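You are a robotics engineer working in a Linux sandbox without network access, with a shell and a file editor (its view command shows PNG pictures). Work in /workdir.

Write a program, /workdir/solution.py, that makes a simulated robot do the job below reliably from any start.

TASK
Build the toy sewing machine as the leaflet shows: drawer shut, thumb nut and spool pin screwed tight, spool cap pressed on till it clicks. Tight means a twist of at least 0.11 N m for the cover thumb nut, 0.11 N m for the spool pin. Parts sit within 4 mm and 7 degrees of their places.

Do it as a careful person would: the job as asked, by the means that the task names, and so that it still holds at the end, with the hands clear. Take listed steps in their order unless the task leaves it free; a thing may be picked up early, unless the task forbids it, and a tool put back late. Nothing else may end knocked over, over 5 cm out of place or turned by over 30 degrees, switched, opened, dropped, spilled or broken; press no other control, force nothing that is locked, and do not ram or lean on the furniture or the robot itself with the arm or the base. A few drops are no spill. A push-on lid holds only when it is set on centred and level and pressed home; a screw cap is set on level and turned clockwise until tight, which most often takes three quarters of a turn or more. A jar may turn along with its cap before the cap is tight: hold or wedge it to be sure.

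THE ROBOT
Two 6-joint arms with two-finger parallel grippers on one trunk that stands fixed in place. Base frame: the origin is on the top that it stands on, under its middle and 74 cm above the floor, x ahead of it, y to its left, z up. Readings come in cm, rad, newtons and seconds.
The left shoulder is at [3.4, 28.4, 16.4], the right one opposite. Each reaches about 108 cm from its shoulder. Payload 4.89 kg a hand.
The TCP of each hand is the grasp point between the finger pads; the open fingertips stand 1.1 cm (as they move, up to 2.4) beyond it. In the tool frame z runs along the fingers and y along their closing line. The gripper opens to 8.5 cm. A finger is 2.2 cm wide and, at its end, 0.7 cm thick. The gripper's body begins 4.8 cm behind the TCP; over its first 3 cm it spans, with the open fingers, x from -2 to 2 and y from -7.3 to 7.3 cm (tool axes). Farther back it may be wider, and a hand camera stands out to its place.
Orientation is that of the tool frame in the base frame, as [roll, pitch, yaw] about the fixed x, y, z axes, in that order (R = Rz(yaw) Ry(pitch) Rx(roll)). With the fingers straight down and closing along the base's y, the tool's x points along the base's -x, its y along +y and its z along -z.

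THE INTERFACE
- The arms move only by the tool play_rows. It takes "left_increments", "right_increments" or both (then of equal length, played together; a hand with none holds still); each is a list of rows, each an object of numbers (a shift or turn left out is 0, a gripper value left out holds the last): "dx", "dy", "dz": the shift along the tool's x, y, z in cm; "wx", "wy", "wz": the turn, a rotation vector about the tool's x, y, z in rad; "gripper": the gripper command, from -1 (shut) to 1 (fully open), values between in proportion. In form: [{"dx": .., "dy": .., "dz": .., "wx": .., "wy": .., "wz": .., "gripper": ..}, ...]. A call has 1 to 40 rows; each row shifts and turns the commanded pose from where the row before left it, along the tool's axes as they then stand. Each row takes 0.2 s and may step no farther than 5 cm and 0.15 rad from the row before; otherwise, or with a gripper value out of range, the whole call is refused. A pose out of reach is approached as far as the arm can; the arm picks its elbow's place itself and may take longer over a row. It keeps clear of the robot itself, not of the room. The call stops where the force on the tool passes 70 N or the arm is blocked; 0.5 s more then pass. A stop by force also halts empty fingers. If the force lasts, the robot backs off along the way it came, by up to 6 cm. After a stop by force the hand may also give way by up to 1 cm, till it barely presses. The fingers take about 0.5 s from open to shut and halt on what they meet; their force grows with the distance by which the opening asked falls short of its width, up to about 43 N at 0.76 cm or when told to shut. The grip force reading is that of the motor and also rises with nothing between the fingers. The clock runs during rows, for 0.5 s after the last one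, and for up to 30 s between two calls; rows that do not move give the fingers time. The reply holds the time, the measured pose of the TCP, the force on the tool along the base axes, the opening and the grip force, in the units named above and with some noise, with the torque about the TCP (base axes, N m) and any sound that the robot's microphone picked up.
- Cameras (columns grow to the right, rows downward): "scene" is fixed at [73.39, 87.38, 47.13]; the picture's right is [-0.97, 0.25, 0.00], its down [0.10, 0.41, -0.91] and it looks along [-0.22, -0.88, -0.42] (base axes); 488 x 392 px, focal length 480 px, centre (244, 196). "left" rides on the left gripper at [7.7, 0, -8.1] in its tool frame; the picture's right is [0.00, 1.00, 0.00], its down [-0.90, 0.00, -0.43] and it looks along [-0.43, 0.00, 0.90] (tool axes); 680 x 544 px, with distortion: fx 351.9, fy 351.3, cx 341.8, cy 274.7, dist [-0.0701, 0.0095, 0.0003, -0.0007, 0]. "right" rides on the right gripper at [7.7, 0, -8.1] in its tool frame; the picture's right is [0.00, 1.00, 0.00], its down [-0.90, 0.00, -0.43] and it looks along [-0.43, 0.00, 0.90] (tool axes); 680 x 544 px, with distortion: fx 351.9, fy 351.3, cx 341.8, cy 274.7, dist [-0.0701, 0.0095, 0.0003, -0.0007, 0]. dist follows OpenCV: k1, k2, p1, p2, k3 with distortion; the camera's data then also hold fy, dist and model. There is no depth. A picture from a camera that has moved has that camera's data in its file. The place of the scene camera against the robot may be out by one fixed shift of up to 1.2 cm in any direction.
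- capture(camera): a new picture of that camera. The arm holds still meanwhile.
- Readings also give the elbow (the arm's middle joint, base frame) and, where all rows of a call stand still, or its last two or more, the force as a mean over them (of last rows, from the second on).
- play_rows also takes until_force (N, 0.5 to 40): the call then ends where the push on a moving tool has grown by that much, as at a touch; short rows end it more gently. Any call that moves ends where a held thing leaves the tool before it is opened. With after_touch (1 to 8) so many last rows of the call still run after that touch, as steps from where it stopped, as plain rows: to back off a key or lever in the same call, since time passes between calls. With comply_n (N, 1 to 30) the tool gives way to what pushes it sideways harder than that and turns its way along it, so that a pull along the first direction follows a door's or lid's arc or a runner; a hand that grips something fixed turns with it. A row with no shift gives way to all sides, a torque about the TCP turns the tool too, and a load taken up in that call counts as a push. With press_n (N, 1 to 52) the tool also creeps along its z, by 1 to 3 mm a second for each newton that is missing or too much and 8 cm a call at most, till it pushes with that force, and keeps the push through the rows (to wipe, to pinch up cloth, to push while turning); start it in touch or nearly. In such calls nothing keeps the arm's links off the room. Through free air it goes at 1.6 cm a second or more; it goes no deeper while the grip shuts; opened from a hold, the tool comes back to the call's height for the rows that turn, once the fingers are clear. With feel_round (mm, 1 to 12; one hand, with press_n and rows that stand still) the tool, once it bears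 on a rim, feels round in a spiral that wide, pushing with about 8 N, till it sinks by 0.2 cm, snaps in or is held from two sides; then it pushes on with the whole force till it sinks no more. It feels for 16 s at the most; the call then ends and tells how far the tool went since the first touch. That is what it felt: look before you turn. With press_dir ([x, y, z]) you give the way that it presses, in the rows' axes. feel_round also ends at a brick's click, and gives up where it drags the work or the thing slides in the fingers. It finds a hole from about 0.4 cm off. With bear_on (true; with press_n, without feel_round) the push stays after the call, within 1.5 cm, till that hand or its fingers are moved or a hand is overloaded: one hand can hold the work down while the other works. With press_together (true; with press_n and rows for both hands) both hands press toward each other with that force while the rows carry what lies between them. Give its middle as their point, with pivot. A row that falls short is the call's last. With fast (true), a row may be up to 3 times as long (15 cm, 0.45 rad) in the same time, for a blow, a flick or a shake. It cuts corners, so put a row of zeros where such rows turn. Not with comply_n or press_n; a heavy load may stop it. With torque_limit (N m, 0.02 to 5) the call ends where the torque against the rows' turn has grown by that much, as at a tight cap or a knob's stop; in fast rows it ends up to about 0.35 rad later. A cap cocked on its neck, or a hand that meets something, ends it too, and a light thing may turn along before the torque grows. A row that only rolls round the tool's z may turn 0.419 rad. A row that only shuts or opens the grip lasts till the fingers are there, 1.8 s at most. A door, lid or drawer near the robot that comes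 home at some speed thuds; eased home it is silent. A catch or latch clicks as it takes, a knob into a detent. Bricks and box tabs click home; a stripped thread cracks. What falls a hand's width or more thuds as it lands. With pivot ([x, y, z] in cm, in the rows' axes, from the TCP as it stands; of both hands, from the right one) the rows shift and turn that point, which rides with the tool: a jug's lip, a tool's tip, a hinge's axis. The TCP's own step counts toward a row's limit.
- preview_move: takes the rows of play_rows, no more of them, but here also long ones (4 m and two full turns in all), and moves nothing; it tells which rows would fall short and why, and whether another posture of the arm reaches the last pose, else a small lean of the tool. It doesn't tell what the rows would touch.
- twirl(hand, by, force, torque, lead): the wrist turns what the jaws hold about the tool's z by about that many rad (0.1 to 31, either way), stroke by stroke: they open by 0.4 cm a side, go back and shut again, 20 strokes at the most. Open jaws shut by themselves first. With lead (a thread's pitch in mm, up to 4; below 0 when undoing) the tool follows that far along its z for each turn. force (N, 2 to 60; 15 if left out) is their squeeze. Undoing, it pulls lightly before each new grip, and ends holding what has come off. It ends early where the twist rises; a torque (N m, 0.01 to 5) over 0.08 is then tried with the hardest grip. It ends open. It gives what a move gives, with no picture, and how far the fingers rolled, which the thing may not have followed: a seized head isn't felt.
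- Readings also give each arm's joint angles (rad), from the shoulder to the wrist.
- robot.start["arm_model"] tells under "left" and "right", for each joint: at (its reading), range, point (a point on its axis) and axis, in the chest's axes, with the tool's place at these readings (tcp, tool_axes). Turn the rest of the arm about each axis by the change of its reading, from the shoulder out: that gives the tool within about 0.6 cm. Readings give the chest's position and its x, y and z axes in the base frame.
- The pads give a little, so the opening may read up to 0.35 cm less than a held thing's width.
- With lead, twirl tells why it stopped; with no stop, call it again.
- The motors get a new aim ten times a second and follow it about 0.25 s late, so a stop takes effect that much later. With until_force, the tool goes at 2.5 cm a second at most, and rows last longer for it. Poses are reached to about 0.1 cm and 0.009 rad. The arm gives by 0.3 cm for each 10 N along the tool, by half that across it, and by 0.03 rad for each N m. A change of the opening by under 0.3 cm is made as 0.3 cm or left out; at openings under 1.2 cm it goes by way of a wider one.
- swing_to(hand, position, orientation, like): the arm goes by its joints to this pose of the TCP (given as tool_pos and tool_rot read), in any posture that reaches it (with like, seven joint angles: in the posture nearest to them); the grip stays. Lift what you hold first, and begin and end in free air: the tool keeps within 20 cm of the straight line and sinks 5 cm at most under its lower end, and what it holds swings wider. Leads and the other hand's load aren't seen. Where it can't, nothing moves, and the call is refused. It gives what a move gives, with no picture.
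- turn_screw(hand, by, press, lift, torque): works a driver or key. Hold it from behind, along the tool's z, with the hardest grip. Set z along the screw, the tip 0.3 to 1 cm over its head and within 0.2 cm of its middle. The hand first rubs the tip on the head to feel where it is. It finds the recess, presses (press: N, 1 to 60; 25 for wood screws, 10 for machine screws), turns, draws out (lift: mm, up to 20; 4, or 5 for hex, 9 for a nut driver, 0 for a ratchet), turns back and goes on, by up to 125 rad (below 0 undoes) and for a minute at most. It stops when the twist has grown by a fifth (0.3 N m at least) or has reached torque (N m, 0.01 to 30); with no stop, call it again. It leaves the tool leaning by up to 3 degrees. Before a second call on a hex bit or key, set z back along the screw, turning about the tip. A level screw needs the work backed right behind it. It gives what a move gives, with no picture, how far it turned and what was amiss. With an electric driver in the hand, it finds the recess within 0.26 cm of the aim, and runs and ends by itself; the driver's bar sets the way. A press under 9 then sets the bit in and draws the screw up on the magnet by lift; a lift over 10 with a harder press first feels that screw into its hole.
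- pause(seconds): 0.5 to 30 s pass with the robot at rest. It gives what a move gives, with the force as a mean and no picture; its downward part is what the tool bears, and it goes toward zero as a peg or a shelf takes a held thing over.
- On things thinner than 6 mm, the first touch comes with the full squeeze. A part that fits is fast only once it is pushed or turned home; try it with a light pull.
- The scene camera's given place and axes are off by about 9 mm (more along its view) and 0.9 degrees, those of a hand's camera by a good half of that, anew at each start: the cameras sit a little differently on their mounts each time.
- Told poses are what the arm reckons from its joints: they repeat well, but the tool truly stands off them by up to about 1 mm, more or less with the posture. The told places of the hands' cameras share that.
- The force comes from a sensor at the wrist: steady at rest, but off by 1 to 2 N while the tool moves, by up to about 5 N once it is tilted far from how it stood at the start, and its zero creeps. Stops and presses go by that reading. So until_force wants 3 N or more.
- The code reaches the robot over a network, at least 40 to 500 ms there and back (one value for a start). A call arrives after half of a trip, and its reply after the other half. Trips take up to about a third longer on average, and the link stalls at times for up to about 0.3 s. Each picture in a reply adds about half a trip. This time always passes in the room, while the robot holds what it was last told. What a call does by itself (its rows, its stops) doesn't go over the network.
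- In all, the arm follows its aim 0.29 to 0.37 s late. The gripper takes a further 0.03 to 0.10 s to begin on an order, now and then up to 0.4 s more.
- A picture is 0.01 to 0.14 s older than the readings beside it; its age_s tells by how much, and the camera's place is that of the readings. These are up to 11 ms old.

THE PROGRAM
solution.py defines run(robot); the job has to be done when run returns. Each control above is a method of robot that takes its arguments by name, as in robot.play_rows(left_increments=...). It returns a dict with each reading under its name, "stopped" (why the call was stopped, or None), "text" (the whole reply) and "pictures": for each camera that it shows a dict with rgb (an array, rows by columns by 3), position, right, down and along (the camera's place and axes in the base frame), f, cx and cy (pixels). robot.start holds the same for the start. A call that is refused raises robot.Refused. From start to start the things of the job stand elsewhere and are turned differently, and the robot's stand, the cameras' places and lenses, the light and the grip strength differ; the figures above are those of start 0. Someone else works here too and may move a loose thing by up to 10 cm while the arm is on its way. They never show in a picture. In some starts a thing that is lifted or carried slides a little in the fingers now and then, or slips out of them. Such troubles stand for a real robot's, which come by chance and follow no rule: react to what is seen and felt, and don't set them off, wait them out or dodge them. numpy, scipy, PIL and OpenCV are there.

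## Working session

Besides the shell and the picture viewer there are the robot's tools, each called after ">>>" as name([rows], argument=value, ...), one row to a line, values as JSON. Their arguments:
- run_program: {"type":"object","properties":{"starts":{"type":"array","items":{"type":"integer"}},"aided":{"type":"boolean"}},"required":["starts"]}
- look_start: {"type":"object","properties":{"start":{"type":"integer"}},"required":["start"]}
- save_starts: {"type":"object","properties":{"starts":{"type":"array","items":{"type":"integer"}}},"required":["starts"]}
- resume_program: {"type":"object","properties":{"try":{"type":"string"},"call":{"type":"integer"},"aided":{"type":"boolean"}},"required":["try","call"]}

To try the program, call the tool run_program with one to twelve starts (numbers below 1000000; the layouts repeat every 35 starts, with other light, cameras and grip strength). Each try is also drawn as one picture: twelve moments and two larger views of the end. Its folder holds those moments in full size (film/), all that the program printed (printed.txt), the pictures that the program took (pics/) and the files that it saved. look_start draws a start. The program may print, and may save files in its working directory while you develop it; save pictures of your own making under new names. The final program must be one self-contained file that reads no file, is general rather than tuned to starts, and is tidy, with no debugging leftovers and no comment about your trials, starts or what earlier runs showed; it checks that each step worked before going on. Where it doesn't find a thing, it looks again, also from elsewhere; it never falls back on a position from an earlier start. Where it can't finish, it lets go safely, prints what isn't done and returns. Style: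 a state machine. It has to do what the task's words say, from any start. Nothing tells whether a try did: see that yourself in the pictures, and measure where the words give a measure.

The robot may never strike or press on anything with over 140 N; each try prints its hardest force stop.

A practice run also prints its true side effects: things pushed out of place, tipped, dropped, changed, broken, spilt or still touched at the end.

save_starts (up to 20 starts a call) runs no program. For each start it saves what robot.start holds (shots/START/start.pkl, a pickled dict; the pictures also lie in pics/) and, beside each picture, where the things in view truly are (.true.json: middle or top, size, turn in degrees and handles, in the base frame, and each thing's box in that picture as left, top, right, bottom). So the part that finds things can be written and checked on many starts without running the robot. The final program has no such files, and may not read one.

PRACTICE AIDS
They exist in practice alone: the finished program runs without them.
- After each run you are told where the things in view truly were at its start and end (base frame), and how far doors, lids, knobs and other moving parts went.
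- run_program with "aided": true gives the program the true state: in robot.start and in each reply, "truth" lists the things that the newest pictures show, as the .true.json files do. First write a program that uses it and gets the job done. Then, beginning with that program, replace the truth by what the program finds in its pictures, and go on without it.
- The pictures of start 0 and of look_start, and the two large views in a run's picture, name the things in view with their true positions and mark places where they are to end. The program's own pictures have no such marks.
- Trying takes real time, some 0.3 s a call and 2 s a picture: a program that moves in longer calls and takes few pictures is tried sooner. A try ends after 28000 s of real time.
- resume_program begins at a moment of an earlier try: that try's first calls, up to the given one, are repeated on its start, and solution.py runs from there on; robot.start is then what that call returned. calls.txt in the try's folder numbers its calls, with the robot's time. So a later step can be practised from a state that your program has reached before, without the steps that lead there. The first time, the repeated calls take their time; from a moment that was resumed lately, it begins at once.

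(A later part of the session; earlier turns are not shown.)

```bash
cd /workdir; cat dev/src/20_kit.py dev/src/70_grips.py
```

```text
# ------------------------------------------------------------------- the kit

# A paint's tint (log red/green, log green/blue) at its palest and its deepest, and its scatter.
TINTS = {
    'mat': ((0, 0), (0.05, 0.08), 0.04), 'wood': ((0.04, 0.12), (0.42, 0.66), 0.07),
    'pink': ((0.09, -0.09), (0.5, -0.01), 0.06), 'red': ((0.58, 0.04), (1.5, 0.08), 0.15),
    'brass': ((0.12, 0.4), (0.55, 1.5), 0.13), 'brown': ((0.25, 0.15), (0.72, 0.58), 0.09),
    'cream': ((-0.02, -0.06), (0.14, 0.2), 0.05), 'steel': ((0, -0.09), (0.18, 0.2), 0.07),
    'blue': ((-0.09, -0.3), (-0.35, -0.8), 0.12), 'yellow': ((0.05, 0.38), (0.28, 1.25), 0.09),
    'dark': ((0, 0), (0.3, 0.3), 0.3)}
PAINTS = list(TINTS)

# The base's x points to its drawer side, its y to the pillar's end.
BASE = Shape(
    Box((-6, 6), (-11, 11), (0, 2), 'wood'),
    Box((-6, 6), (-11, -9.3), (2, 3.4), 'wood'),
    Box((-6, 6), (-4.7, 11), (2, 3.4), 'wood'),
    Box((0.2, 6), (-2, 3), (0.5, 2.6)),
    peg(0, -7, 0.25, 2, 3.1, 'steel', 0.1),
    peg(0, -10.1, 0.29, 3.4, 4.15, 'steel', 0.12),
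    peg(0, -3.9, 0.29, 3.4, 4.15, 'steel', 0.12),
    peg(-4.1, 0.5, 0.39, 3.4, 4.4, 'wood', 0.12),
    peg(4.3, 0.5, 0.6, 3.4, 4.85, 'wood', 0.12),
    peg(0.8, 8.3, 0.39, 3.4, 4.3, 'wood', 0.12),
    peg(-1, 6, 0.29, 3.4, 15.6, 'steel', 0.08), step=0.45)

MAT = Shape(Box((-14.5, 14.5), (-38, 38), (0, 1), 'mat'),
            Seam([(-14, -37.5, 1), (14, -37.5, 1), (14, 37.5, 1), (-14, 37.5, 1)], EZ), step=1.5)
HOLDERS = Shape(
    Box((1.8, 4.2), (-30, -29), (1, 3.7), 'wood'), Box((1.8, 4.2), (-21.3, -20.3), (1, 3.7), 'wood'),
    *[Box(x, y, (3.7, 4.3), 'wood') for x in ((1.8, 2.53), (3.47, 4.2)) for y in ((-30, -29), (-21.3, -20.3))],
    Box((-12.3, -8.7), (-23.5, -19.5), (1, 2.95), 'wood'), Box((9, 12), (-22.5, -17.5), (1, 1.7), 'wood'),
    Box((6.3, 8.4), (29.9, 33.1), (1, 5.2), 'wood'), Box((-11.3, -8.7), (25.8, 34.2), (1, 3.95), 'wood'),
    step=0.5)
LEAFLET = Shape(Box((-0.3, 0), (-21, 21), (0, 29.7), 'cream'), step=1.5)
LEAFLET_LEAN = pose((0, 0, 0.5), rot(-EY * np.pi / 6))



def bar(length, paint):
    return Shape(Turned([(0, -length, 'steel'), (0.29, -length, 'steel'), (0.29, 0, paint), (0.52, 0.02, paint),
                         (0.69, 0.25, paint), (0.69, 1.28, paint), (0.5, 1.47, paint), (0, 1.5, '')]), step=0.22)


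SHAPES = {
    'bobbin': Shape(Turned([
        (0, 0, 'dark'), (0.3, 0, 'steel'), (1.03, 0, 'steel'), (1.03, 0.12, 'steel'), (0.98, 0.12, 'red'),
        (0.98, 1.08, 'steel'), (1.03, 1.08, 'steel'), (1.03, 1.2, 'steel'), (0.3, 1.2, 'dark'),
        (0, 1.2, '')]), step=0.22),
    'drawer': Shape(
        Box((-2.45, 2.45), (0, 2), (-5.85, 0), 'brown'),
        Box((-2.12, 2.12), (0.3, 2), (-5.5, -0.35)),
        Turned([(0, 0, 'brass'), (0.32, 0, 'brass'), (0.32, 0.63, 'brass'), (0.7, 0.63, 'brass'),
                (0.7, 1.48, 'brass'), (0.55, 1.63, 'brass'), (0, 1.63, '')], (0, 1)), step=0.35),
    'plate': Shape(
        Box((-2.4, 2.4), (-3.8, 3.8), (0, 0.9), 'steel'),
        *[Hole((0, y, z), way, 0.35) for y in (-3.1, 3.1) for z, way in ((0, -EZ), (0.9, EZ))], step=0.4),
    'pincushion': Shape(Turned([
        (0, 0, 'dark'), (0.45, 0, 'wood'), (1.5, 0, 'wood'), (1.59, 0.15, 'wood'), (1.59, 1.58, 'red'),
        (1.54, 1.6, 'red'), (1.68, 1.98, 'red'), (1.54, 2.52, 'red'), (0.85, 3.03, 'red'), (0, 3.03, '')])),
    'thimble': Shape(Turned([
        (0, 0, 'dark'), (0.66, 0, 'brass'), (1.01, 0, 'brass'), (1.01, 0.16, 'brass'), (0.94, 0.26, 'brass'),
        (0.9, 1.72, 'brass'), (0.75, 1.99, 'brass'), (0.2, 2.18, 'brass'), (0, 2.2, '')]), step=0.2),
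    'pillar': Shape(
        Box((-2.1, 2.1), (-2.5, 2.5), (0, 7), 'pink'),
        peg(0.8, 1.3, 0.39, 7, 7.8, 'wood', 0.12),
        Hole((-1, -1, 7), EZ, 0.35), Hole((-1, -1, 0), -EZ, 0.35), Hole((0.8, 1.3, 0), -EZ, 0.45),
        Hole((2.1, 0, 3.8), EX, 0.45), step=0.4),
    'knob': Shape(Turned([
        (0, -1.5, 'wood'), (0.4, -1.5, 'wood'), (0.4, 0, 'cream'), (1.3, 0, 'cream'), (1.4, 0.1, 'cream'),
        (1.4, 1.02, 'cream'), (1.16, 1.25, 'cream'), (0.9, 1.27, 'cream'), (0.9, 1.44, 'cream'),
        (0.59, 1.44, 'brass'), (0.54, 1.57, 'brass'), (0, 1.57, '')]), step=0.25),
    'arm': Shape(
        Box((-2.1, 2.1), (-9.7, -4.55), (-2, 4), 'pink'),
        Box((-2.1, 2.1), (-4.55, 9.5), (0, 2.6), 'pink'),
        Box((0.35, 1.25), (-3, 9.5), (1.4, 2.6)),
        Box((0, 1.6), (1.95, 2.85), (1.1, 2.6)),
        peg(-1, -0.5, 0.28, 2.6, 5.1, 'steel', 0.08),
        Hole((-1, 6, 2.6), EZ, 0.35), Hole((-1, 6, 0), -EZ, 0.35), Hole((0.8, 8.3, 0), -EZ, 0.45),
        *[Hole((x, y, z), way, 0.35) for x, y in ((-0.7, -5.9), (0.7, -8.2))
          for z, way in ((-2, -EZ), (4, EZ))], step=0.45),
    'shaft': Shape(Turned([
        (0, -12.62, 'steel'), (0.4, -12.62, 'steel'), (0.4, -7.75, 'brass'), (0.71, -7.75, 'brass'),
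        (0.71, -6.95, 'brass'), (0.4, -6.95, 'steel'), (0.4, 0, 'red'), (2.6, 0, 'red'), (2.8, 0.2, 'red'),
        (2.8, 1.2, 'red'), (2.6, 1.4, 'red'), (0, 1.4, '')]), step=0.35),
    'cover': Shape(
        Box((-2.1, 2.1), (-7, 7), (0, 1.4), 'cream'),
        *[Hole((-1, y, z), way, 0.35) for y in (-3, 3.5) for z, way in ((0, -EZ), (1.4, EZ))], step=0.45),
    'pin': Shape(Turned([
        (0, 0, 'dark'), (0.32, 0, 'brown'), (1.23, 0, 'brown'), (1.23, 2.08, 'brown'), (0.29, 2.08, 'steel'),
        (0.29, 6.6, 'steel'), (0.23, 6.65, 'steel'), (0.23, 7.38, 'steel'), (0, 7.38, '')]), step=0.25),
    'nut': Shape(Turned([
        (0, 0, 'dark'), (0.32, 0, 'brass'), (1.14, 0, 'brass'), (1.22, 0.12, 'brass'), (1.22, 1.28, 'brass'),
        (1.14, 1.4, 'brass'), (0.32, 1.4, 'dark'), (0, 1.4, '')]), step=0.25),
    'needle bar': bar(8.4, 'blue'),
    'presser bar': bar(9.8, 'yellow'),
    'spool': Shape(Turned([
        (0, 0, 'dark'), (0.34, 0, 'red'), (1.24, 0, 'wood'), (1.49, 0.03, 'wood'), (1.49, 0.42, 'wood'),
        (1.44, 0.42, 'red'), (1.44, 3.98, 'wood'), (1.49, 3.98, 'wood'), (1.49, 4.37, 'wood'),
        (1.24, 4.4, 'red'), (0.34, 4.4, 'dark'), (0, 4.4, '')])),
    'cap': Shape(Turned([
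        (0, 0, 'dark'), (0.3, 0, 'cream'), (0.9, 0, 'cream'), (0.9, 1.11, 'cream'), (0.6, 1.42, 'cream'),
        (0, 1.42, '')]), step=0.2),
}

HALF_TURN_X, HALF_TURN_Y, HALF_TURN_Z = rot(np.pi * np.eye(3))
SQUARE_TURNS = Rotation.create_group('O').as_matrix()
SPINS = pose(axes=rot(np.arange(24)[:, None] * np.pi / 12 * EZ))
FORWARD = np.array([EY, EZ, EX]).T


@dataclass
class Pinch:
    """A way to hold a part, with points given midway between the pads."""
    axis: np.ndarray            # the closing line
    width: float
    lo: tuple                   # corners of the patch on which the pads may bear
    hi: tuple
    aims: tuple = ()            # where to hold it, the best first; by default in the middle
    cost: float = 0.0


def waist(width, low, high, *heights, cost=0.0):
    return Pinch(EX, width, (0, 0, low), (0, 0, high), [(0, 0, z) for z in heights], cost)


@dataclass(eq=False)
class Part:
    """A part of the kit and its place in the machine."""
    name: str
    seat: np.ndarray            # its pose on the base
    depth: float                # how far it slides from the first touch to its seat
    paint: str                  # the paint to look for
    heart: np.ndarray           # the middle of its thickest portion
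    girth: float                # about half the width of that portion
    pinches: list
    host: str = 'base'          # what guides it to its seat
    way: tuple = (0, 0, 1)      # the side of the base from which it comes
    finish: str = None          # what is left to do once it is on: shut, screw or click
    round: bool = True          # whether it is alike all round its z
    twins: tuple = ()           # turns about its middle that change nothing
    home: np.ndarray = None     # its pose in its holder on the mat

    def __post_init__(self):
        self.shape, self.heart = SHAPES[self.name], np.array(self.heart, float)
        self.twins = pose(self.heart, [np.eye(3), *self.twins]) @ pose(-self.heart)
        turned = pose(self.heart, SQUARE_TURNS) @ pose(-self.heart)
        overlap = (self.shape.distance(put(turned, self.shape.skin[::5])) < 0.55).mean(1)
        self.lookalikes = self.distinct(turned[overlap > 0.7], 24)

    def apart(self, one, others):
        """How far poses of the part lie from one, and by what angle."""
        rel = (inv(one) @ others)[..., None, :, :] @ self.twins
        cosine = rel[..., 2, 2] if self.round else (np.trace(rel, axis1=-2, axis2=-1) - 2) / 2
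        centre = self.shape.centre[None]
        return norm(put(rel, centre) - centre)[..., 0, 0], np.arccos(np.clip(cosine.max(-1), -1, 1))

    def variants(self, frame):
        """The poses that are as good as this one."""
        if not self.round:
            return frame @ self.twins
        level = pose(axes=rot(EZ * np.arctan2(-frame[2, 0], frame[2, 1])))
        return ((frame @ level @ self.twins)[:, None] @ SPINS).reshape(-1, 4, 4)

    def nearest(self, frame, like):
        """The pose as good as frame that is turned least from another."""
        twins = frame @ self.twins
        if self.round:
            twins = np.array([pose(t[:3, 3], swing(like[:3, 2], t[:3, 2]) @ like[:3, :3]) for t in twins])
        return twins[np.argmax(np.trace(inv(like) @ twins, axis1=1, axis2=2))]

    def distinct(self, poses, count):
        """The first few poses that differ from each other."""
        kept = []
        while len(poses) and len(kept) < count:
            kept.append(poses[0])
            shift, angle = self.apart(poses[0], poses)
            poses = poses[shift + angle * self.shape.reach > 0.6]
        return np.array(kept)


PARTS = {part.name: part for part in (
    Part('bobbin', pose((0, -7, 2)), 1.1, 'any', (0, 0, 0.6), 1.0, [waist(2.04, 0, 1.2)], twins=[HALF_TURN_X]),
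    Part('drawer', pose((6, 0.5, 0.55), FORWARD), 5.85, 'brown', (0, 1, -2.9), 2.4,
         [Pinch(EX, 1.4, (0, 1, 0.65), (0, 1, 1.55), [(0, 1, 1.45)]),
          Pinch(EX, 4.9, (0, 0, -5.85), (0, 2, 0), [(0, 1, -2.9), (0, 1, -1), (0, 1, -4.8)])],
         way=EX, finish='shut', round=False),
    Part('plate', pose((0, -7, 3.4)), 0.8, 'steel', (0, 0, 0.45), 2.6,
         [Pinch(EX, 4.8, (0, -3.8, 0), (0, 3.8, 0.9), [(0, y, 0.45) for y in (0, -2, 2)]),
          Pinch(EY, 7.6, (-2.4, 0, 0), (2.4, 0, 0.9), cost=1)],
         round=False, twins=[HALF_TURN_X, HALF_TURN_Y, HALF_TURN_Z], home=pose((10.5, -20, 1.7))),
    Part('pincushion', pose((-4.1, 0.5, 3.4)), 1.0, 'red', (0, 0, 1.7), 1.5, [waist(3.25, 0.1, 1.6)]),
    Part('thimble', pose((4.3, 0.5, 3.4)), 1.5, 'brass', (0, 0, 1.1), 1.0, [waist(1.88, 0, 1.75, 1.1)]),
    Part('pillar', pose((0, 7, 3.4)), 12.2, 'pink', (0, 0, 3.5), 2.4,
         [Pinch(EX, 4.2, (0, -2.5, 0), (0, 2.5, 7), [(0, -0.5, 5.7), (0, 0, 3.5), (0, 0, 1.3)]),
          Pinch(EY, 5.0, (-2.1, 0, 0), (2.1, 0, 7), [(-0.5, 0, 5.7), (0, 0, 3.5), (0, 0, 1.3)])], round=False),
    Part('knob', pose((2.1, 7, 7.2), FORWARD), 1.5, 'cream', (0, 0, 0.6), 1.1, [waist(2.8, 0.05, 1.1, 0.9)],
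         host='pillar', way=EX, home=pose((8.45, 31.5, 4), FORWARD)),
    Part('arm', pose((0, 0, 10.4)), 5.2, 'pink', (0, 0, 1.0), 3.0,
         [Pinch(EX, 4.2, (0, -9.7, 0), (0, 9.5, 2.6), [(0, y, 1.3) for y in (0.5, -2, 3, -6.5)])],
         round=False, home=pose((-10.5, -25.5, 3))),
    Part('shaft', pose((0.8, 9.75, 12.2), swing(EZ, EY)), 1.5, 'red', (0, 0, 0.7), 1.8,
         [waist(5.6, 0.1, 1.3), Pinch(EZ, 1.4, (-1, 0.8, 0.7), (1, 2.6, 0.7), [(0, 2.1, 0.7)], cost=0.5),
          waist(0.8, -6.5, -0.5, -3)],
         host='arm', home=pose((3, -19.25, 4.1), swing(EZ, EY))),
    Part('cover', pose((0, 2.5, 13)), 2.6, 'cream', (0, 0, 0.7), 2.6,
         [Pinch(EX, 4.2, (0, -7, 0), (0, 7, 1.4), [(0, y, 0.7) for y in (0.25, -2.3, 2.8, -5, 5.3)])],
         host='arm', round=False, home=pose((-3.5, -28, 1))),
    Part('nut', pose((-1, -0.5, 14.4)), 1.2, 'brass', (0, 0, 0.7), 1.1, [waist(2.44, 0.05, 1.35)],
         host='arm', finish='screw', twins=[HALF_TURN_X]),
    Part('pin', pose((-1, 6, 14.4)), 1.2, 'brown', (0, 0, 1.05), 1.2, [waist(2.46, 0, 2.08)], finish='screw'),
    Part('needle bar', pose((0.7, -8.2, 14.4)), 8.4, 'blue', (0, 0, 0.75), 0.7, [waist(1.4, 0.1, 1.4)],
         host='arm', home=pose((-10, 27.4, 9.4))),
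    Part('presser bar', pose((-0.7, -5.9, 14.4)), 9.8, 'yellow', (0, 0, 0.75), 0.7, [waist(1.4, 0.1, 1.4)],
         host='arm', home=pose((-10, 32.6, 10.8))),
    Part('spool', pose((-1, 6, 16.5)), 5.3, 'red', (0, 0, 2.2), 1.6, [waist(3.0, 0, 4.4, 3.2, 2.2)],
         host='pin', twins=[HALF_TURN_X]),
    Part('cap', pose((-1, 6, 21)), 0.8, 'cream', (0, 0, 0.7), 0.9, [waist(1.8, 0, 1.15)],
         host='pin', finish='click'))}


# ---------------------------------------------------------------------- grips

STANDOFF, HOVER, LET_GO = 3.0, 1.2, 0.8


@dataclass(eq=False)
class Grip:
    tool: np.ndarray      # the tool's pose in the part's frame
    width: float
    cost: float
    axial: bool           # whether the tool's z runs down the part's own


@functools.lru_cache(None)
def grips(part):
    """The ways in which a hand can hold a part; the firmer, the less they cost."""
    found = []
    for pinch in part.pinches:
        patch = grid(*[spread(a, b, 0.1) for a, b in zip(pinch.lo, pinch.hi)])
        tip, fingers = finger_tip(pinch.width), hand_probes(hand_shape(pinch.width + LET_GO), True)
        ahead = -EZ if pinch.axis[2] == 0 else -EY
        sides = (1,) if part.round and pinch.axis[2] == 0 else (1, -1)
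        for (rank, aim), side, angle in itertools.product(
                enumerate(pinch.aims or [patch.mean(0)]), sides, np.arange(24) * np.pi / 12):
            axes = np.array([np.cross(side * pinch.axis, ahead), side * pinch.axis, ahead]).T @ rot(angle * EY)
            for aside, deep in itertools.product((0, -0.45, 0.45), (-0.1, 0.15, 0.38, 0.6, 0.85, 1.3)):
                tool = pose(aim, axes) @ pose((aside, 0, deep - tip))
                touch = put(inv(tool), patch)[:, [0, 2]] - [0, tip]
                touch = touch[(np.abs(touch - [0, -1.85]) < [1.05, 1.8]).all(1)]
                if len(touch) < 5 or (part.shape.distance(put(tool, fingers[:, :3])) - fingers[:, 3]).min() < 0.12:
                    continue
                across, along = np.abs(touch.mean(0))
                cost = 0.2 / norm(touch.std(0)) + 0.2 / along + 0.4 * across + max(along - 1.3, 0)
                found.append(Grip(tool, pinch.width, cost + 0.25 * rank + pinch.cost, angle == aside == 0))
    return found


def backed(tools, by):
    return tools @ pose(-by * EZ)


@dataclass
class Plan:
    hand: str
    grip: Grip
    opening: float
    start: np.ndarray     # the part's pose where it is taken
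    end: np.ndarray       # and where it is let go
    final: bool           # whether that is its seat
    cost: float


class Planner:
    """Chooses the hand and the grip that take a part to its seat, or else to a better place for a new grip."""

    FIRM = ('mat', 'base', 'holders')

    def __init__(self, room, part, seated, failed):
        self.room, self.part, self.failed = room, part, failed
        self.body, self.others = room.bodies[part.name], room.without(part.name)
        self.firm = [room.bodies[name] for name in (*self.FIRM, *seated)]
        self.loose = [body for body in self.others if body not in self.firm]

    def plan(self, seat):
        usable = [g for g in grips(self.part) if g.axial or self.part.finish != 'screw']
        direct = self.search(usable, self.part.variants(seat), True)
        if direct and direct.cost < 4.5:
            return direct
        for rests in self.rests(seat):
            aside = self.search(grips(self.part), rests, False)
            if aside and not (direct and direct.cost < aside.cost + 2):
                return aside
            if direct:
                break
        return direct

    def rests(self, seat):
        """Sets of poses on free spots of the mat: first the right way up, then a quarter turn from it."""
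        shape, mat = self.part.shape, self.room.bodies['mat']
        spots = put(mat.pose, grid(spread(-11, 11, 1), spread(-34, 34, 1), [1.5]))
        free = np.min([body.distance(spots, 9) for body in self.others if body is not mat], 0)
        worth, places = free - 0.06 * norm(spots - self.body.centre) - 0.15 * np.abs(spots[:, 0] - 52), []
        for _ in range(3):
            places.append(spots[np.argmax(worth)])
            worth[norm(spots - places[-1]) < 7] = -np.inf
        squat = shape.size[2] < 1.2 * shape.size[0] and self.part.round and seat[2, 2] > 0.9
        for tilts in ([0 * EX] + [0.35 * EX, -0.35 * EX] * bool(squat), np.array([EX, -EX, EY, -EY]) * np.pi / 2):
            axes = (SPINS[::2, None, :3, :3] @ rot(tilts) @ self.part.seat[:3, :3]).reshape(-1, 3, 3)
            poses = pose(np.array(places)[:, None], axes).reshape(-1, 4, 4) @ pose(-shape.centre)
            poses[:, 2, 3] += MAT.hi[2] - put(poses, shape.skin)[..., 2].min(1)
            points = put(poses, shape.skin[::4])
            room = self.room.clearance(points, 0, [body for body in self.others if body is not mat])
            yield poses[(room > 0.8) & (ground(mat, points) > 0).all(1)]

    def arm_costs(self, tools, slack=0.0):
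        """For each hand, the cost of its arm's posture at tool poses."""
        costs = []
        for hand in HANDS:
            room, joints = self.room.arm_room(hand, tools, self.others, stance(other(hand), *Room.PARKED))
            strain = (np.abs(joints - [0, 0.2, 1.7, 1.57, 1.57, 0]) / [1.9, 1.5, 1.5, 1.9, 1.5, 4.4]) ** 4
            costs.append(np.where(room > 0.3 - slack, strain.sum(1) + 0.3 * (Room.AMPLE - room) ** 2, np.inf))
        return np.array(costs)

    def hand_costs(self, tools, width, rough=False):
        """The cost of the hand's leaning and of its coming near other things as it opens or shuts."""
        firm = np.minimum(*[self.room.hand_room(tools, width + by, self.firm, 0, rough) for by in (0, LET_GO)])
        lean = np.arccos(np.clip(-tools[:, 2, 2], -1, 1))
        costs = np.where(firm > 0.11, 0.012 / np.maximum(firm, 0.1) ** 2, np.inf)
        some = np.isfinite(costs)
        if some.any():
            loose = self.room.hand_room(tools[some], width + LET_GO, self.loose, -9, rough)
            costs[some] += np.where(loose > 0.05, 0.25 / np.maximum(loose, 0.05) - 0.125, np.inf)
        return costs + lean ** 2 + 0.3 * lean ** 4 + 2 * tools[:, 2, 1] ** 2

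    def rough_costs(self, choice, frames):
        """For each hand, grip and pose of the part, about the least that holding it there may cost."""
        tools = frames @ np.array([grip.tool for grip in choice])[:, None]
        costs = np.full((2, *tools.shape[:2]), np.inf)
        some = tools[..., 2, 2] < 0.03
        if some.any():
            _, first, alike = np.unique(np.round(tools[some][:, :3, :2].reshape(-1, 6) * 30), True, True, axis=0)
            costs[:, some] = self.arm_costs(tools[some][first], 0.3)[:, alike.ravel()]
        widths = np.array([grip.width for grip in choice])[:, None]
        for width in np.unique(widths):
            some = np.isfinite(costs).any(0) & (widths == width)
            if some.any():
                costs[:, some] += self.hand_costs(tools[some], width, rough=True)
        return costs

    def true_costs(self, grip, frames, rough, path):
        """For each hand, the least cost of holding the part at one of these poses, and that pose."""
        frames = frames[np.unique([i for row in rough for i in np.argsort(row)[:24] if np.isfinite(row[i])])]
        tools = frames @ grip.tool
        costs = self.hand_costs(tools, grip.width) + 0.3 * (norm(unit(path)[:2]) - tools[:, :2, 0] @ unit(path)[:2])
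        costs += 5 * (1 - np.abs(frames[:, 2, :3]).max(1))
        for plan in self.failed:
            costs += 0.6 * (np.trace(inv(plan.start @ plan.grip.tool) @ tools, axis1=1, axis2=2) > 3.7)
        along = np.vstack([tools, backed(tools, STANDOFF / 2), backed(tools, STANDOFF), shifted(tools, path)])
        clear = self.room.hand_room(along[len(tools):], grip.width + LET_GO, self.others).reshape(3, -1).min(0)
        costs = np.where(clear > 0.1, costs, np.inf) + self.arm_costs(along).reshape(2, 4, -1).max(1)
        return costs.min(1), frames[costs.argmin(1)]

    def search(self, choice, ends, final):
        starts = self.part.variants(self.body.pose)
        way = self.room.bodies['base'].pose[:3, :3] @ self.part.way
        path = way * (self.part.depth + HOVER) if final else EZ * HOVER
        taking = self.rough_costs(choice, starts)
        possible = np.isfinite(taking).any((0, 2))
        if not (possible.any() and len(ends)):
            return None
        choice, taking = list(itertools.compress(choice, possible)), taking[:, possible]
        leaving, holding = self.rough_costs(choice, ends), np.array([g.cost * (1 + 0.4 * final) for g in choice])
        bounds, best = holding + (taking.min(2) + leaving.min(2)).min(0), None
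        for count, i in enumerate(np.argsort(bounds)[:150]):
            if not bounds[i] + 0.02 * count < (best.cost if best else np.inf):
                break
            take, start = self.true_costs(choice[i], starts, taking[:, i], EZ * STANDOFF)
            leave, end = self.true_costs(choice[i], ends, leaving[:, i], path)
            for hand, cost, *poses in zip(HANDS, holding[i] + take + leave, start, end):
                if cost < (best.cost if best else np.inf):
                    best = Plan(hand, choice[i], 0, *poses, final, cost)
        if best:
            best.opening = self.widest(best)
        return best

    def widest(self, plan):
        """The widest opening of some that leaves the hand room on its way in."""
        tools = backed(plan.start @ plan.grip.tool, np.linspace(0, STANDOFF, 4)[:, None])
        gaps = np.minimum(plan.grip.width + np.array([2.0, 1.4, LET_GO]), OPEN)
        rooms = np.array([[self.room.hand_room(tools, gap, bodies, table).min()
                           for bodies, table in ((self.firm, 0), (self.loose, -9))] for gap in gaps])
        return gaps[np.argmax((rooms >= np.minimum(rooms[-1] - 0.02, 0.5)).all(1))]
```

```bash
cd /workdir; cat dev/src/10_geometry.py dev/src/30_vision.py
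```

```text
"""Build the toy sewing machine with two arms.

Every thing on the table has a small solid model.  The models are found in the
hand cameras' pictures by their colours, fitted by their edges, and then serve
to plan grips and ways that touch nothing else.  A state machine (class Job)
takes the parts through the leaflet's steps and checks each of them.

Lengths are in cm and angles in rad.  A pose is a 4 x 4 matrix.
"""
import functools
import itertools
from dataclasses import dataclass, field

import cv2
import numpy as np
from scipy import ndimage
from scipy.spatial.transform import Rotation

# ------------------------------------------------------------------ geometry

EX, EY, EZ = np.eye(3)


def rot(vector):
    """Rotation matrices for rotation vectors."""
    return Rotation.from_rotvec(vector).as_matrix()


def rotvec(matrix):
    return Rotation.from_matrix(matrix).as_rotvec()


def pose(place=(0, 0, 0), axes=np.eye(3)):
    place, axes = np.asarray(place, float), np.asarray(axes, float)
    out = np.zeros(np.broadcast_shapes(place.shape[:-1], axes.shape[:-2]) + (4, 4))
    out[..., :3, :3], out[..., :3, 3], out[..., 3, 3] = axes, place, 1
    return out


def inv(frames):
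    return np.linalg.inv(frames)


def put(frames, points):
    """Points of a frame, or of several frames, in the outer frame."""
    return points @ np.swapaxes(frames[..., :3, :3], -1, -2) + frames[..., None, :3, 3]


def shifted(frames, by):
    return pose(by) @ frames


def nudged(frames, twist):
    """Frames shifted by twist[:3] and turned about their origins by twist[3:]."""
    return pose(frames[..., :3, 3] + twist[..., :3], rot(twist[..., 3:]) @ frames[..., :3, :3])


def twist_between(a, b):
    return np.r_[b[:3, 3] - a[:3, 3], rotvec(b[:3, :3] @ a[:3, :3].T)]


def norm(v):
    return np.sqrt(np.einsum('...i,...i', v, v))


def dot(a, b):
    return np.einsum('...i,...i', a, b)


def unit(v):
    return v / (norm(v)[..., None] + 1e-12)


def swing(a, b):
    """The least rotation that takes direction a to direction b."""
    axis = np.cross(a, b)
    if norm(axis) < 1e-9:
        axis = 1e-9 * np.cross(a, np.eye(3)[np.argmin(np.abs(a))])
    return rot(axis / norm(axis) * np.arctan2(norm(axis), a @ b))


def spread(lo, hi, step):
    """Evenly spaced values from lo to hi, both included."""
    return np.linspace(lo, hi, int(np.ceil(abs(hi - lo) / step - 0.013)) + 1)


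def middles(lo, hi, step):
    ends = np.linspace(lo, hi, max(1, int(abs(hi - lo) / step + 0.513)) + 1)
    return (ends[1:] + ends[:-1]) / 2


def ring(count):
    angles = np.arange(count) * 2 * np.pi / count
    return np.c_[np.cos(angles), np.sin(angles), np.zeros(count)]


def grid(*axes):
    return np.stack(np.meshgrid(*axes, indexing='ij'), -1).reshape(-1, len(axes))


@dataclass
class Box:
    """A block, or with no paint a recess, by its spans along x, y and z."""
    x: tuple
    y: tuple
    z: tuple
    paint: str = None

    @property
    def ends(self):
        return np.sort(np.array([self.x, self.y, self.z], float)).T


@dataclass
class Turned:
    """A turned piece along z: (radius, z, paint from here on), bottom to top."""
    profile: list
    at: tuple = (0, 0)


@dataclass
class Hole:
    """The mouth of a bore."""
    at: tuple
    facing: np.ndarray
    radius: float


@dataclass
class Seam:
    """A closed line on a flat face."""
    corners: list
    facing: np.ndarray


def peg(x, y, radius, foot, top, paint, bevel=0.0):
    tip = [(radius, top - bevel, paint)] + [(radius - bevel, top, paint)] * (bevel > 0)
    return Turned([(0, foot, paint), (radius, foot, paint), *tip, (0, top, paint)], (x, y))


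class Shape:
    """A rigid model: solids for clearance and hiding, edges and skin for seeing."""

    def __init__(self, *pieces, step=0.3):
        self.pieces, self.step = pieces, step
        solids = []
        for piece in pieces:
            if isinstance(piece, Box) and piece.paint:
                solids.append([*piece.ends.mean(0), *np.ptp(piece.ends, axis=0) / 2, 0])
            elif isinstance(piece, Turned):
                for (r0, z0, _), (r1, z1, _) in itertools.pairwise(piece.profile):
                    if z1 > z0 and min(r0, r1) > 0:
                        solids.append([*piece.at, (z0 + z1) / 2, *[min(r0, r1)] * 2, (z1 - z0) / 2, 1])
        solids = np.array(solids, np.float32)
        self.mid, self.half, self.round = solids[:, :3], solids[:, 3:6], solids[:, 6] > 0
        self.lo, self.hi = (self.mid - self.half).min(0), (self.mid + self.half).max(0)
        self.centre, self.size = (self.lo + self.hi) / 2.0, self.hi - self.lo
        self.reach = norm(self.size) / 2
        self._edges, self._limbs, self._skin = [np.zeros((0, 13))], [np.zeros((0, 5))], []
        for piece in pieces:
            {Box: self._add_box, Turned: self._add_turned, Hole: self._add_hole,
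             Seam: self._add_seam}[type(piece)](piece)
        self.edges, self.limbs = np.vstack(self._edges), np.vstack(self._limbs)
        skin = np.vstack(self._skin)
        skin = skin[self.distance(skin[:, :3] + 0.03 * skin[:, 3:6]) > 0]
        self.skin, self.normals, self.paints = skin[:, :3], skin[:, 3:6], skin[:, 6].astype(int)

    @staticmethod
    def _table(points, *columns):
        wide = [np.broadcast_to(c, (len(points), np.shape(c)[-1] if np.ndim(c) else 1)) for c in columns]
        return np.hstack([points, *wide])

    def _in_blocks(self, points):
        inside = np.zeros(len(points), bool)
        for box in self.pieces:
            if isinstance(box, Box):
                inside[((points > box.ends[0]) & (points < box.ends[1])).all(1)] = bool(box.paint)
        return inside

    def _add_box(self, box):
        ends = box.ends
        for i, j, k in ((0, 1, 2), (1, 2, 0), (2, 0, 1)):
            along, u, v = np.eye(3)[[i, j, k]]
            points = grid(middles(*ends[:, i], self.step), ends[:, j], ends[:, k]) @ [along, u, v]
            signs = grid([-1, 1], [-1, 1])
            full = np.array([self._in_blocks(points + 0.02 * (a * u + b * v)) for a, b in signs]).T
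            out = -full.astype(float) @ signs
            rounded = points - 0.025 * out @ [u, v]
            table = self._table(rounded, along, out[:, :1] * u, out[:, 1:] * v, 1)
            self._edges.append(table[full.sum(1) % 2 == 1])
            for side, level in zip((-1, 1), ends[:, i] if box.paint else ()):
                points = grid([level], spread(*ends[:, j], self.step), spread(*ends[:, k], self.step))
                self._skin.append(self._table(points @ [along, u, v], side * along, PAINTS.index(box.paint)))

    def _add_turned(self, piece):
        foot, before = np.array([*piece.at, 0.0]), None
        for (r0, z0, paint), (r1, z1, _) in itertools.pairwise(piece.profile):
            length = np.hypot(r1 - r0, z1 - z0)
            out = np.array([z1 - z0, r0 - r1]) / length
            if before:
                way = ring(self._count(r0))
                crease = paint != before[1] or out @ before[0] < 0.75 and max(length, before[2]) > 0.2
                sides = [way * n[0] + EZ * n[1] for n in (before[0], out)]
                self._edges.append(self._table(foot + way * r0 + EZ * z0, np.cross(EZ, way), *sides, crease))
            for t in middles(0, 1, min(self.step, 0.3) / length):
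                r, z = r0 + t * (r1 - r0), z0 + t * (z1 - z0)
                way = ring(self._count(r))
                self._skin.append(self._table(foot + way * r + EZ * z, way * out[0] + EZ * out[1],
                                              PAINTS.index(paint)))
                if z1 - z0 > 0.13:
                    self._limbs.append([[*piece.at, z, r, (r1 - r0) / (z1 - z0)]])
            before = out, paint, length

    def _add_hole(self, hole):
        way = ring(16) @ swing(EZ, hole.facing).T
        self._edges.append(self._table(hole.at + way * hole.radius, np.cross(hole.facing, way),
                                       hole.facing, hole.facing, 1))

    def _add_seam(self, seam):
        for a, b in zip(np.array(seam.corners), np.roll(seam.corners, 1, axis=0)):
            points = a + middles(0, 1, self.step / norm(b - a))[:, None] * (b - a)
            self._edges.append(self._table(points, unit(b - a), seam.facing, seam.facing, 1))

    def _count(self, radius):
        return max(12, int(2 * np.pi * radius / self.step))

    def distance(self, points):
        """How far points of the shape's frame lie outside it."""
        x, y, z = (np.abs(points[..., i, None].astype(np.float32) - self.mid[:, i]) for i in range(3))
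        x, y = (np.where(self.round, np.hypot(x, y), x) - self.half[:, 0],
                np.where(self.round, np.float32(-9), y - self.half[:, 1]))
        z -= self.half[:, 2]
        outside = np.sqrt(np.maximum(x, 0) ** 2 + np.maximum(y, 0) ** 2 + np.maximum(z, 0) ** 2)
        return (outside + np.minimum(np.maximum(np.maximum(x, y), z), 0)).min(-1)

    def hides(self, points, eyes, grown):
        """Which lines of sight, given in the shape's frame, pass through it."""
        sight = unit(eyes - points)
        ahead = np.maximum(dot(self.centre - points, sight), 0)
        hidden = norm(points + ahead[:, None] * sight - self.centre) < self.reach + 2 * abs(grown)
        start = points[hidden].astype(np.float32).T[..., None] - self.mid.T[:, None]
        way = sight[hidden].astype(np.float32).T[..., None] + np.float32(1e-9)
        half = np.maximum(self.half + np.float32(grown), 0).T
        mid, span = -start / way, half[:, None] / np.abs(way)
        enter, leave = (mid - span).max(0), (mid + span).min(0)
        if self.round.any():
            flat = way[0] ** 2 + way[1] ** 2
            mid = -(start[0] * way[0] + start[1] * way[1]) / flat
            span = np.sqrt(np.maximum(mid ** 2 - (start[0] ** 2 + start[1] ** 2 - half[0] ** 2) / flat, 0))
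            enter = np.where(self.round, np.maximum(enter, mid - span), enter)
            leave = np.where(self.round, np.minimum(leave, mid + span), leave)
        far = norm(eyes - points)[hidden, None] - 4.8
        hidden[hidden] = (np.minimum(leave, far) > np.maximum(enter, 0)).any(1)
        return hidden

    def outline(self, eyes, most=None):
        """Edge points seen from eyes: (which eye, which sample, point, tangent)."""
        point, tangent, side_a, side_b, crease = np.split(self.edges, [3, 6, 9, 12], axis=1)
        a, b = (eyes @ side.T > dot(point, side) for side in (side_a, side_b))
        eye, sample = np.nonzero((a ^ b) | (a & (crease.T > 0)))
        found = [(eye, sample, point[sample], tangent[sample])]
        axis, radius, slope = self.limbs[:, :3], self.limbs[:, 3], self.limbs[:, 4]
        rel = eyes[:, None] - axis
        cosine = (radius + slope * rel[..., 2]) / (np.hypot(rel[..., 0], rel[..., 1]) + 1e-9)
        eye, sample = np.nonzero(np.abs(cosine) < 0.9)
        for n, side in enumerate((-1, 1)):
            angle = np.arctan2(rel[eye, sample, 1], rel[eye, sample, 0]) + side * np.arccos(cosine[eye, sample])
            way = np.c_[np.cos(angle), np.sin(angle), 0 * angle]
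            found.append((eye, len(point) + 2 * sample + n, axis[sample] + way * radius[sample, None],
                          unit(way * slope[sample, None] + EZ)))
        eye, sample, point, tangent = map(np.concatenate, zip(*found))
        if most:
            keep = sample * 0.618034 % 1 * len(eye) < most * len(eyes)
            eye, sample, point, tangent = eye[keep], sample[keep], point[keep], tangent[keep]
        seen = ~self.hides(point, eyes[eye], -0.03)
        return eye[seen], sample[seen], point[seen], tangent[seen]


@dataclass(eq=False)
class Body:
    """A shape at a pose."""
    shape: Shape
    pose: np.ndarray

    @property
    def centre(self):
        return put(self.pose, self.shape.centre[None])[0]

    @property
    def skin(self):
        return put(self.pose, self.shape.skin)

    def distance(self, points, limit):
        """How far points lie outside the body, counted up to limit."""
        local = (points - self.pose[:3, 3]) @ self.pose[:3, :3]
        near = ((local > self.shape.lo - limit) & (local < self.shape.hi + limit)).all(-1)
        out = np.full(points.shape[:-1], float(limit))
        out[near] = np.minimum(self.shape.distance(local[near]), limit)
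        return out

    def hides(self, points, eye, grown=-0.04):
        back = inv(self.pose)
        return self.shape.hides(put(back, points), put(back, eye[None]), grown)


# ------------------------------------------------------------ fitting by edges

# How far a fit may shift a thing along the room's axes and turn it about them.
FREE = (1, 1, 1, 0.4, 0.4, 0.4)
LEVEL = (1, 1, 0.01, 1e-4, 1e-4, 0.1)


class View:
    """A hand camera's picture, with the hands that may be in the way."""

    def __init__(self, picture, mount, grey, screens):
        self.rgb, self.mount, self.grey, self.screens = picture['rgb'], mount, grey, screens
        axes = Rotation.from_matrix(np.array([picture[k] for k in ('right', 'down', 'along')]).T).as_matrix()
        self.told = pose(picture['position'], axes)
        self.trim = np.zeros(6)
        self.focal = np.array([picture['f'], picture.get('fy', picture['f'])])
        self.middle = np.array([picture['cx'], picture['cy']])
        self.lens = picture.get('dist', np.zeros(5))
        smooth = cv2.GaussianBlur(self.rgb.astype(np.float32), (0, 0), 0.7)
        gx, gy = (cv2.Sobel(smooth, -1, a, 1 - a, scale=1 / 8) for a in (1, 0))
        tensor = np.dstack([dot(gx, gx), dot(gx, gy), dot(gy, gy)])
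        self.tensor = tensor / np.float32(1.5 + 4 * np.median(tensor[..., 0] + tensor[..., 2]))
        self.colours = None

    @property
    def pose(self):
        """The told pose, set right for the camera's mount and for this posture."""
        return nudged(self.told @ pose(self.mount[:3], rot(self.mount[3:])), self.trim)

    def project(self, points):
        """Pixels of points, and which of them lie in the picture."""
        camera = self.pose
        local = (points - camera[:3, 3]) @ camera[:3, :3]
        depth = np.maximum(local[..., 2], 1e-3)
        x, y = local[..., 0] / depth, local[..., 1] / depth
        k1, k2, p1, p2, k3 = self.lens
        rr = np.minimum(x * x + y * y, 2.5)
        gain = 1 + rr * (k1 + rr * (k2 + rr * k3)) + 2 * (p1 * y + p2 * x)
        pixels = np.stack([x * gain + p2 * rr, y * gain + p1 * rr], -1) * self.focal + self.middle
        height, width = self.rgb.shape[:2]
        u, v = pixels[..., 0], pixels[..., 1]
        return pixels, (depth > 2) & (rr < 2.5) & (u > 3) & (v > 3) & (u < width - 4) & (v < height - 4)

    def sees(self, points, others=()):
        """Which points are in the picture and not behind a hand or one of the others."""
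        seen = self.project(points)[1]
        eye = self.pose[:3, 3]
        if not seen.any():
            return seen
        centre = points[seen].mean(0)
        reach, way = norm(points[seen] - centre).max(), unit(eye - centre)
        for body, grown in [(b, -0.06) for b in others] + [(b, 0.04) for b in self.screens]:
            rel = body.centre - centre
            if norm(rel - way * max(rel @ way, 0)) < reach + body.shape.reach:
                seen[seen] = ~body.hides(points[seen], eye, grown)
        return seen


def sample(image, pixels):
    """Values of an image of up to four channels between its pixels."""
    flat = pixels.reshape(-1, 2).astype(np.float32)
    padded = np.pad(flat, ((0, -len(flat) % 256 + 256), (0, 0))).reshape(-1, 256, 2)
    values = cv2.remap(image, padded, None, cv2.INTER_LINEAR, borderMode=cv2.BORDER_REPLICATE)
    return values.reshape(-1, *image.shape[2:])[:len(flat)].reshape(*pixels.shape[:-1], *image.shape[2:])


@dataclass
class Matches:
    """Model edge points and the picture's nearest edges."""
    guess: np.ndarray     # which pose the point belongs to
    sample: np.ndarray    # which of the model's samples it is
    point: np.ndarray
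    slope: np.ndarray     # pixels across the edge for each cm that the point moves
    offset: np.ndarray    # pixels to the edge found
    clear: np.ndarray     # how distinct that edge is, 0 to 1
    profile: np.ndarray   # the same for each pixel of the line searched

    def support(self, blur=0.9):
        return self.clear * np.exp(-0.5 * (self.offset / blur) ** 2)

    def rows(self, origin):
        return np.hstack([self.slope, np.cross(self.point - origin, self.slope)])


def match_edges(view, shape, poses, radius, others=(), most=None):
    camera = view.pose
    eyes = np.einsum('hji,hj->hi', poses[:, :3, :3], camera[:3, 3] - poses[:, :3, 3])
    guess, which, point, tangent = shape.outline(eyes, most)
    point = np.einsum('nij,nj->ni', poses[guess, :3, :3], point) + poses[guess, :3, 3]
    tangent = np.einsum('nij,nj->ni', poses[guess, :3, :3], tangent)
    across = np.cross(tangent, unit(point - camera[:3, 3]))
    keep = (norm(across) > 0.25) & view.sees(point, others)
    guess, which, point, tangent, across = (a[keep] for a in (guess, which, point, tangent, unit(across)))
    pixel, ahead, aside = view.project(np.array([point, point + 0.01 * tangent, point + 0.01 * across]))[0]
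    along = unit(ahead - pixel)
    normal = along[:, ::-1] * [1, -1]
    steps = np.arange(-radius - 1, radius + 2)
    tensor = sample(view.tensor, pixel[:, None] + normal[:, None] * steps[:, None])
    nx, ny = normal.T.astype(np.float32)[..., None]
    power = tensor[..., 0] * nx * nx + 2 * tensor[..., 1] * nx * ny + tensor[..., 2] * ny * ny
    power = np.maximum(power, 1e-6)
    clear = (power / (1 + power + 6 * (tensor[..., 0] + tensor[..., 2] - power)))[:, 1:-1]
    clear *= (power[:, 1:-1] >= power[:, :-2]) & (power[:, 1:-1] > power[:, 2:])
    best = np.argmax(clear * power[:, 1:-1] ** 0.1 * np.exp(-(steps[1:-1] / radius) ** 2), 1)
    n = np.arange(len(best))
    a, b, c = (np.log(power[n, best + i]) for i in range(3))
    offset = steps[best + 1] + np.clip(0.5 * (c - a) / np.maximum(2 * b - a - c, 1e-6), -0.5, 0.5)
    slope = across * dot(aside - pixel, normal)[:, None] / 0.01
    return Matches(guess, which, point, slope, offset, clear[n, best], clear)


def weights(matches, radius):
    return matches.clear ** 2 / (1 + (matches.offset / (0.35 * radius)) ** 2)


def hunt(shape, poses, views, others=(), reach=0.5):
    """Move guesses that may be out by some reach to where most of their edges meet one."""
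    dice, out = np.random.default_rng(0), poses @ pose(shape.centre)
    nearest = min(norm(view.pose[:3, 3] - out[0, :3, 3]) for view in views)
    radius = int(np.clip(2.4 * reach * views[0].focal[0] / nearest, 6, 30))
    found = [match_edges(view, shape, poses, radius, others, 400 // len(views)) for view in views]
    guess, profile = (np.concatenate([getattr(f, key) for f in found]) for key in ('guess', 'profile'))
    rows = np.vstack([f.rows(out[f.guess, :3, 3]) for f in found]).astype(np.float32)
    give = reach * np.repeat([1, 1 / max(shape.reach, 2.5)], 3)
    best = np.zeros((len(poses), 8, 6))
    for size in (1, 0.6, 0.35, 0.2, 0.1):
        bell = 0.5 * (np.arange(-8, 9)[None] / (0.8 + 0.15 * size * radius)) ** 2
        soft = np.exp(ndimage.grey_dilation(np.log(np.pad(profile, ((0, 1), (3, 3))) + 1e-3), structure=-bell))
        for g in range(len(poses)):
            own = np.nonzero(guess == g)[0]
            tried = np.vstack([best[g], np.repeat(best[g], 30, 0) + dice.normal(0, size, (240, 6)) * give])
            at = np.clip(np.float32(tried) @ rows[own].T + (radius + 3.5), 0, 2 * radius + 6).astype(int)
            best[g] = tried[np.argsort(-soft[own, at].sum(1), kind='stable')[:8]]
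    return nudged(out, best[:, 0]) @ pose(-shape.centre)


def refine(shape, poses, views, others=(), radii=(6, 4, 3, 2, 2), give=FREE):
    """Fit several guesses at a shape's pose, each by itself.

    Gives the poses, the share of their edges that the pictures bear out, and
    how many edge points were in view.
    """
    poses = poses @ pose(shape.centre)
    back, count = pose(-shape.centre), len(poses)
    for radius in radii:
        normal = np.tile(np.diag(np.array(give) ** -2.0) * radius ** 2, (count, 1, 1))
        pull = np.zeros((count, 6))
        for view in views:
            found = match_edges(view, shape, poses @ back, radius, others, 80 if count > 6 else None)
            rows = found.rows(poses[found.guess, :3, 3])
            share = (found.guess == np.arange(count)[:, None]) * weights(found, radius)
            normal += (share @ (rows[:, :, None] * rows[:, None]).reshape(-1, 36)).reshape(-1, 6, 6)
            pull += share @ (rows * found.offset[:, None])
        poses = nudged(poses, np.linalg.solve(normal, pull[..., None])[..., 0])
    return (poses @ back, *edge_support(shape, poses @ back, views, others))


def edge_support(shape, poses, views, others=(), blur=0.9):
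    """For each pose, the share of its edges that is borne out, and how many points were in view.

    The direction with the least support weighs most, so that a long straight
    line does not pass for a thing.
    """
    borne, seen = np.zeros((2, len(poses), 3, 3))
    for view in views:
        found = match_edges(view, shape, poses, int(2 * blur + 1), others)
        across = unit(found.slope)
        square = (across[:, :, None] * across[:, None]).reshape(-1, 9)
        own = found.guess == np.arange(len(poses))[:, None]
        borne += ((own * found.support(blur)) @ square).reshape(-1, 3, 3)
        seen += (own @ square).reshape(-1, 3, 3)
    count = np.trace(seen, axis1=1, axis2=2)
    mean = np.trace(borne, axis1=1, axis2=2) / (count + 5)
    floor = (1 + 0.01 * count)[:, None, None] * np.eye(3)
    least = np.linalg.eigvals(np.linalg.solve(seen + floor, borne + floor * mean[:, None, None])).real.min(1)
    return np.sqrt(mean * np.abs(least)), count


def adjust(groups, views, others=(), radii=(4, 3, 2, 2), mounts=()):
    """Fit bodies and cameras to each other.

    A group is (bodies that move as one, how far they may: shift and turn along
    the first one's axes).  Each view may give a little, as the arm's true posture
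    does, and the given camera mounts are set right as well.
    """
    give = [g for _, g in groups] + [[0.04] * 3 + [0.0008] * 3] * len(views)
    give += [[0.4] * 3 + [0.01] * 3] * len(mounts)
    stiffness = np.diag(np.ravel(give) ** -2.0)
    for g, (bodies, _) in enumerate(groups):
        axes, own = np.kron(np.eye(2), bodies[0].pose[:3, :3]), slice(6 * g, 6 * g + 6)
        stiffness[own, own] = axes @ stiffness[own, own] @ axes.T
    state = [np.zeros(6) for _ in groups] + [v.trim for v in views] + list(mounts)
    everything = [b for bodies, _ in groups for b in bodies] + list(others)
    for radius in radii:
        normal, pull = stiffness.copy(), -stiffness @ np.ravel(state)
        for (g, (bodies, _)), (v, view) in itertools.product(enumerate(groups), enumerate(views)):
            camera = view.pose
            for body in bodies:
                found = match_edges(view, body.shape, body.pose[None], radius,
                                    [b for b in everything if b is not body])
                by_camera = -found.rows(camera[:3, 3])
                blocks = {g: found.rows(bodies[0].centre), len(groups) + v: by_camera}
                for m, mount in enumerate(mounts, len(groups) + len(views)):
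                    if mount is view.mount:
                        blocks[m] = (by_camera.reshape(-1, 3) @ camera[:3, :3]).reshape(-1, 6)
                rows = np.hstack(list(blocks.values()))
                slots = np.concatenate([6 * b + np.arange(6) for b in blocks])
                weighted = rows.T * weights(found, radius) / (0.6 * radius) ** 2
                normal[np.ix_(slots, slots)] += weighted @ rows
                pull[slots] += weighted @ found.offset
        steps = np.linalg.solve(normal, pull).reshape(-1, 6)
        for value, step in zip(state, steps):
            value += step
        for (bodies, _), step in zip(groups, steps):
            pivot = pose(bodies[0].centre)
            for body in bodies:
                body.pose = nudged(pivot, step) @ inv(pivot) @ body.pose
    return np.sqrt(np.diag(np.linalg.inv(normal))).reshape(-1, 6)[:len(groups)]
```

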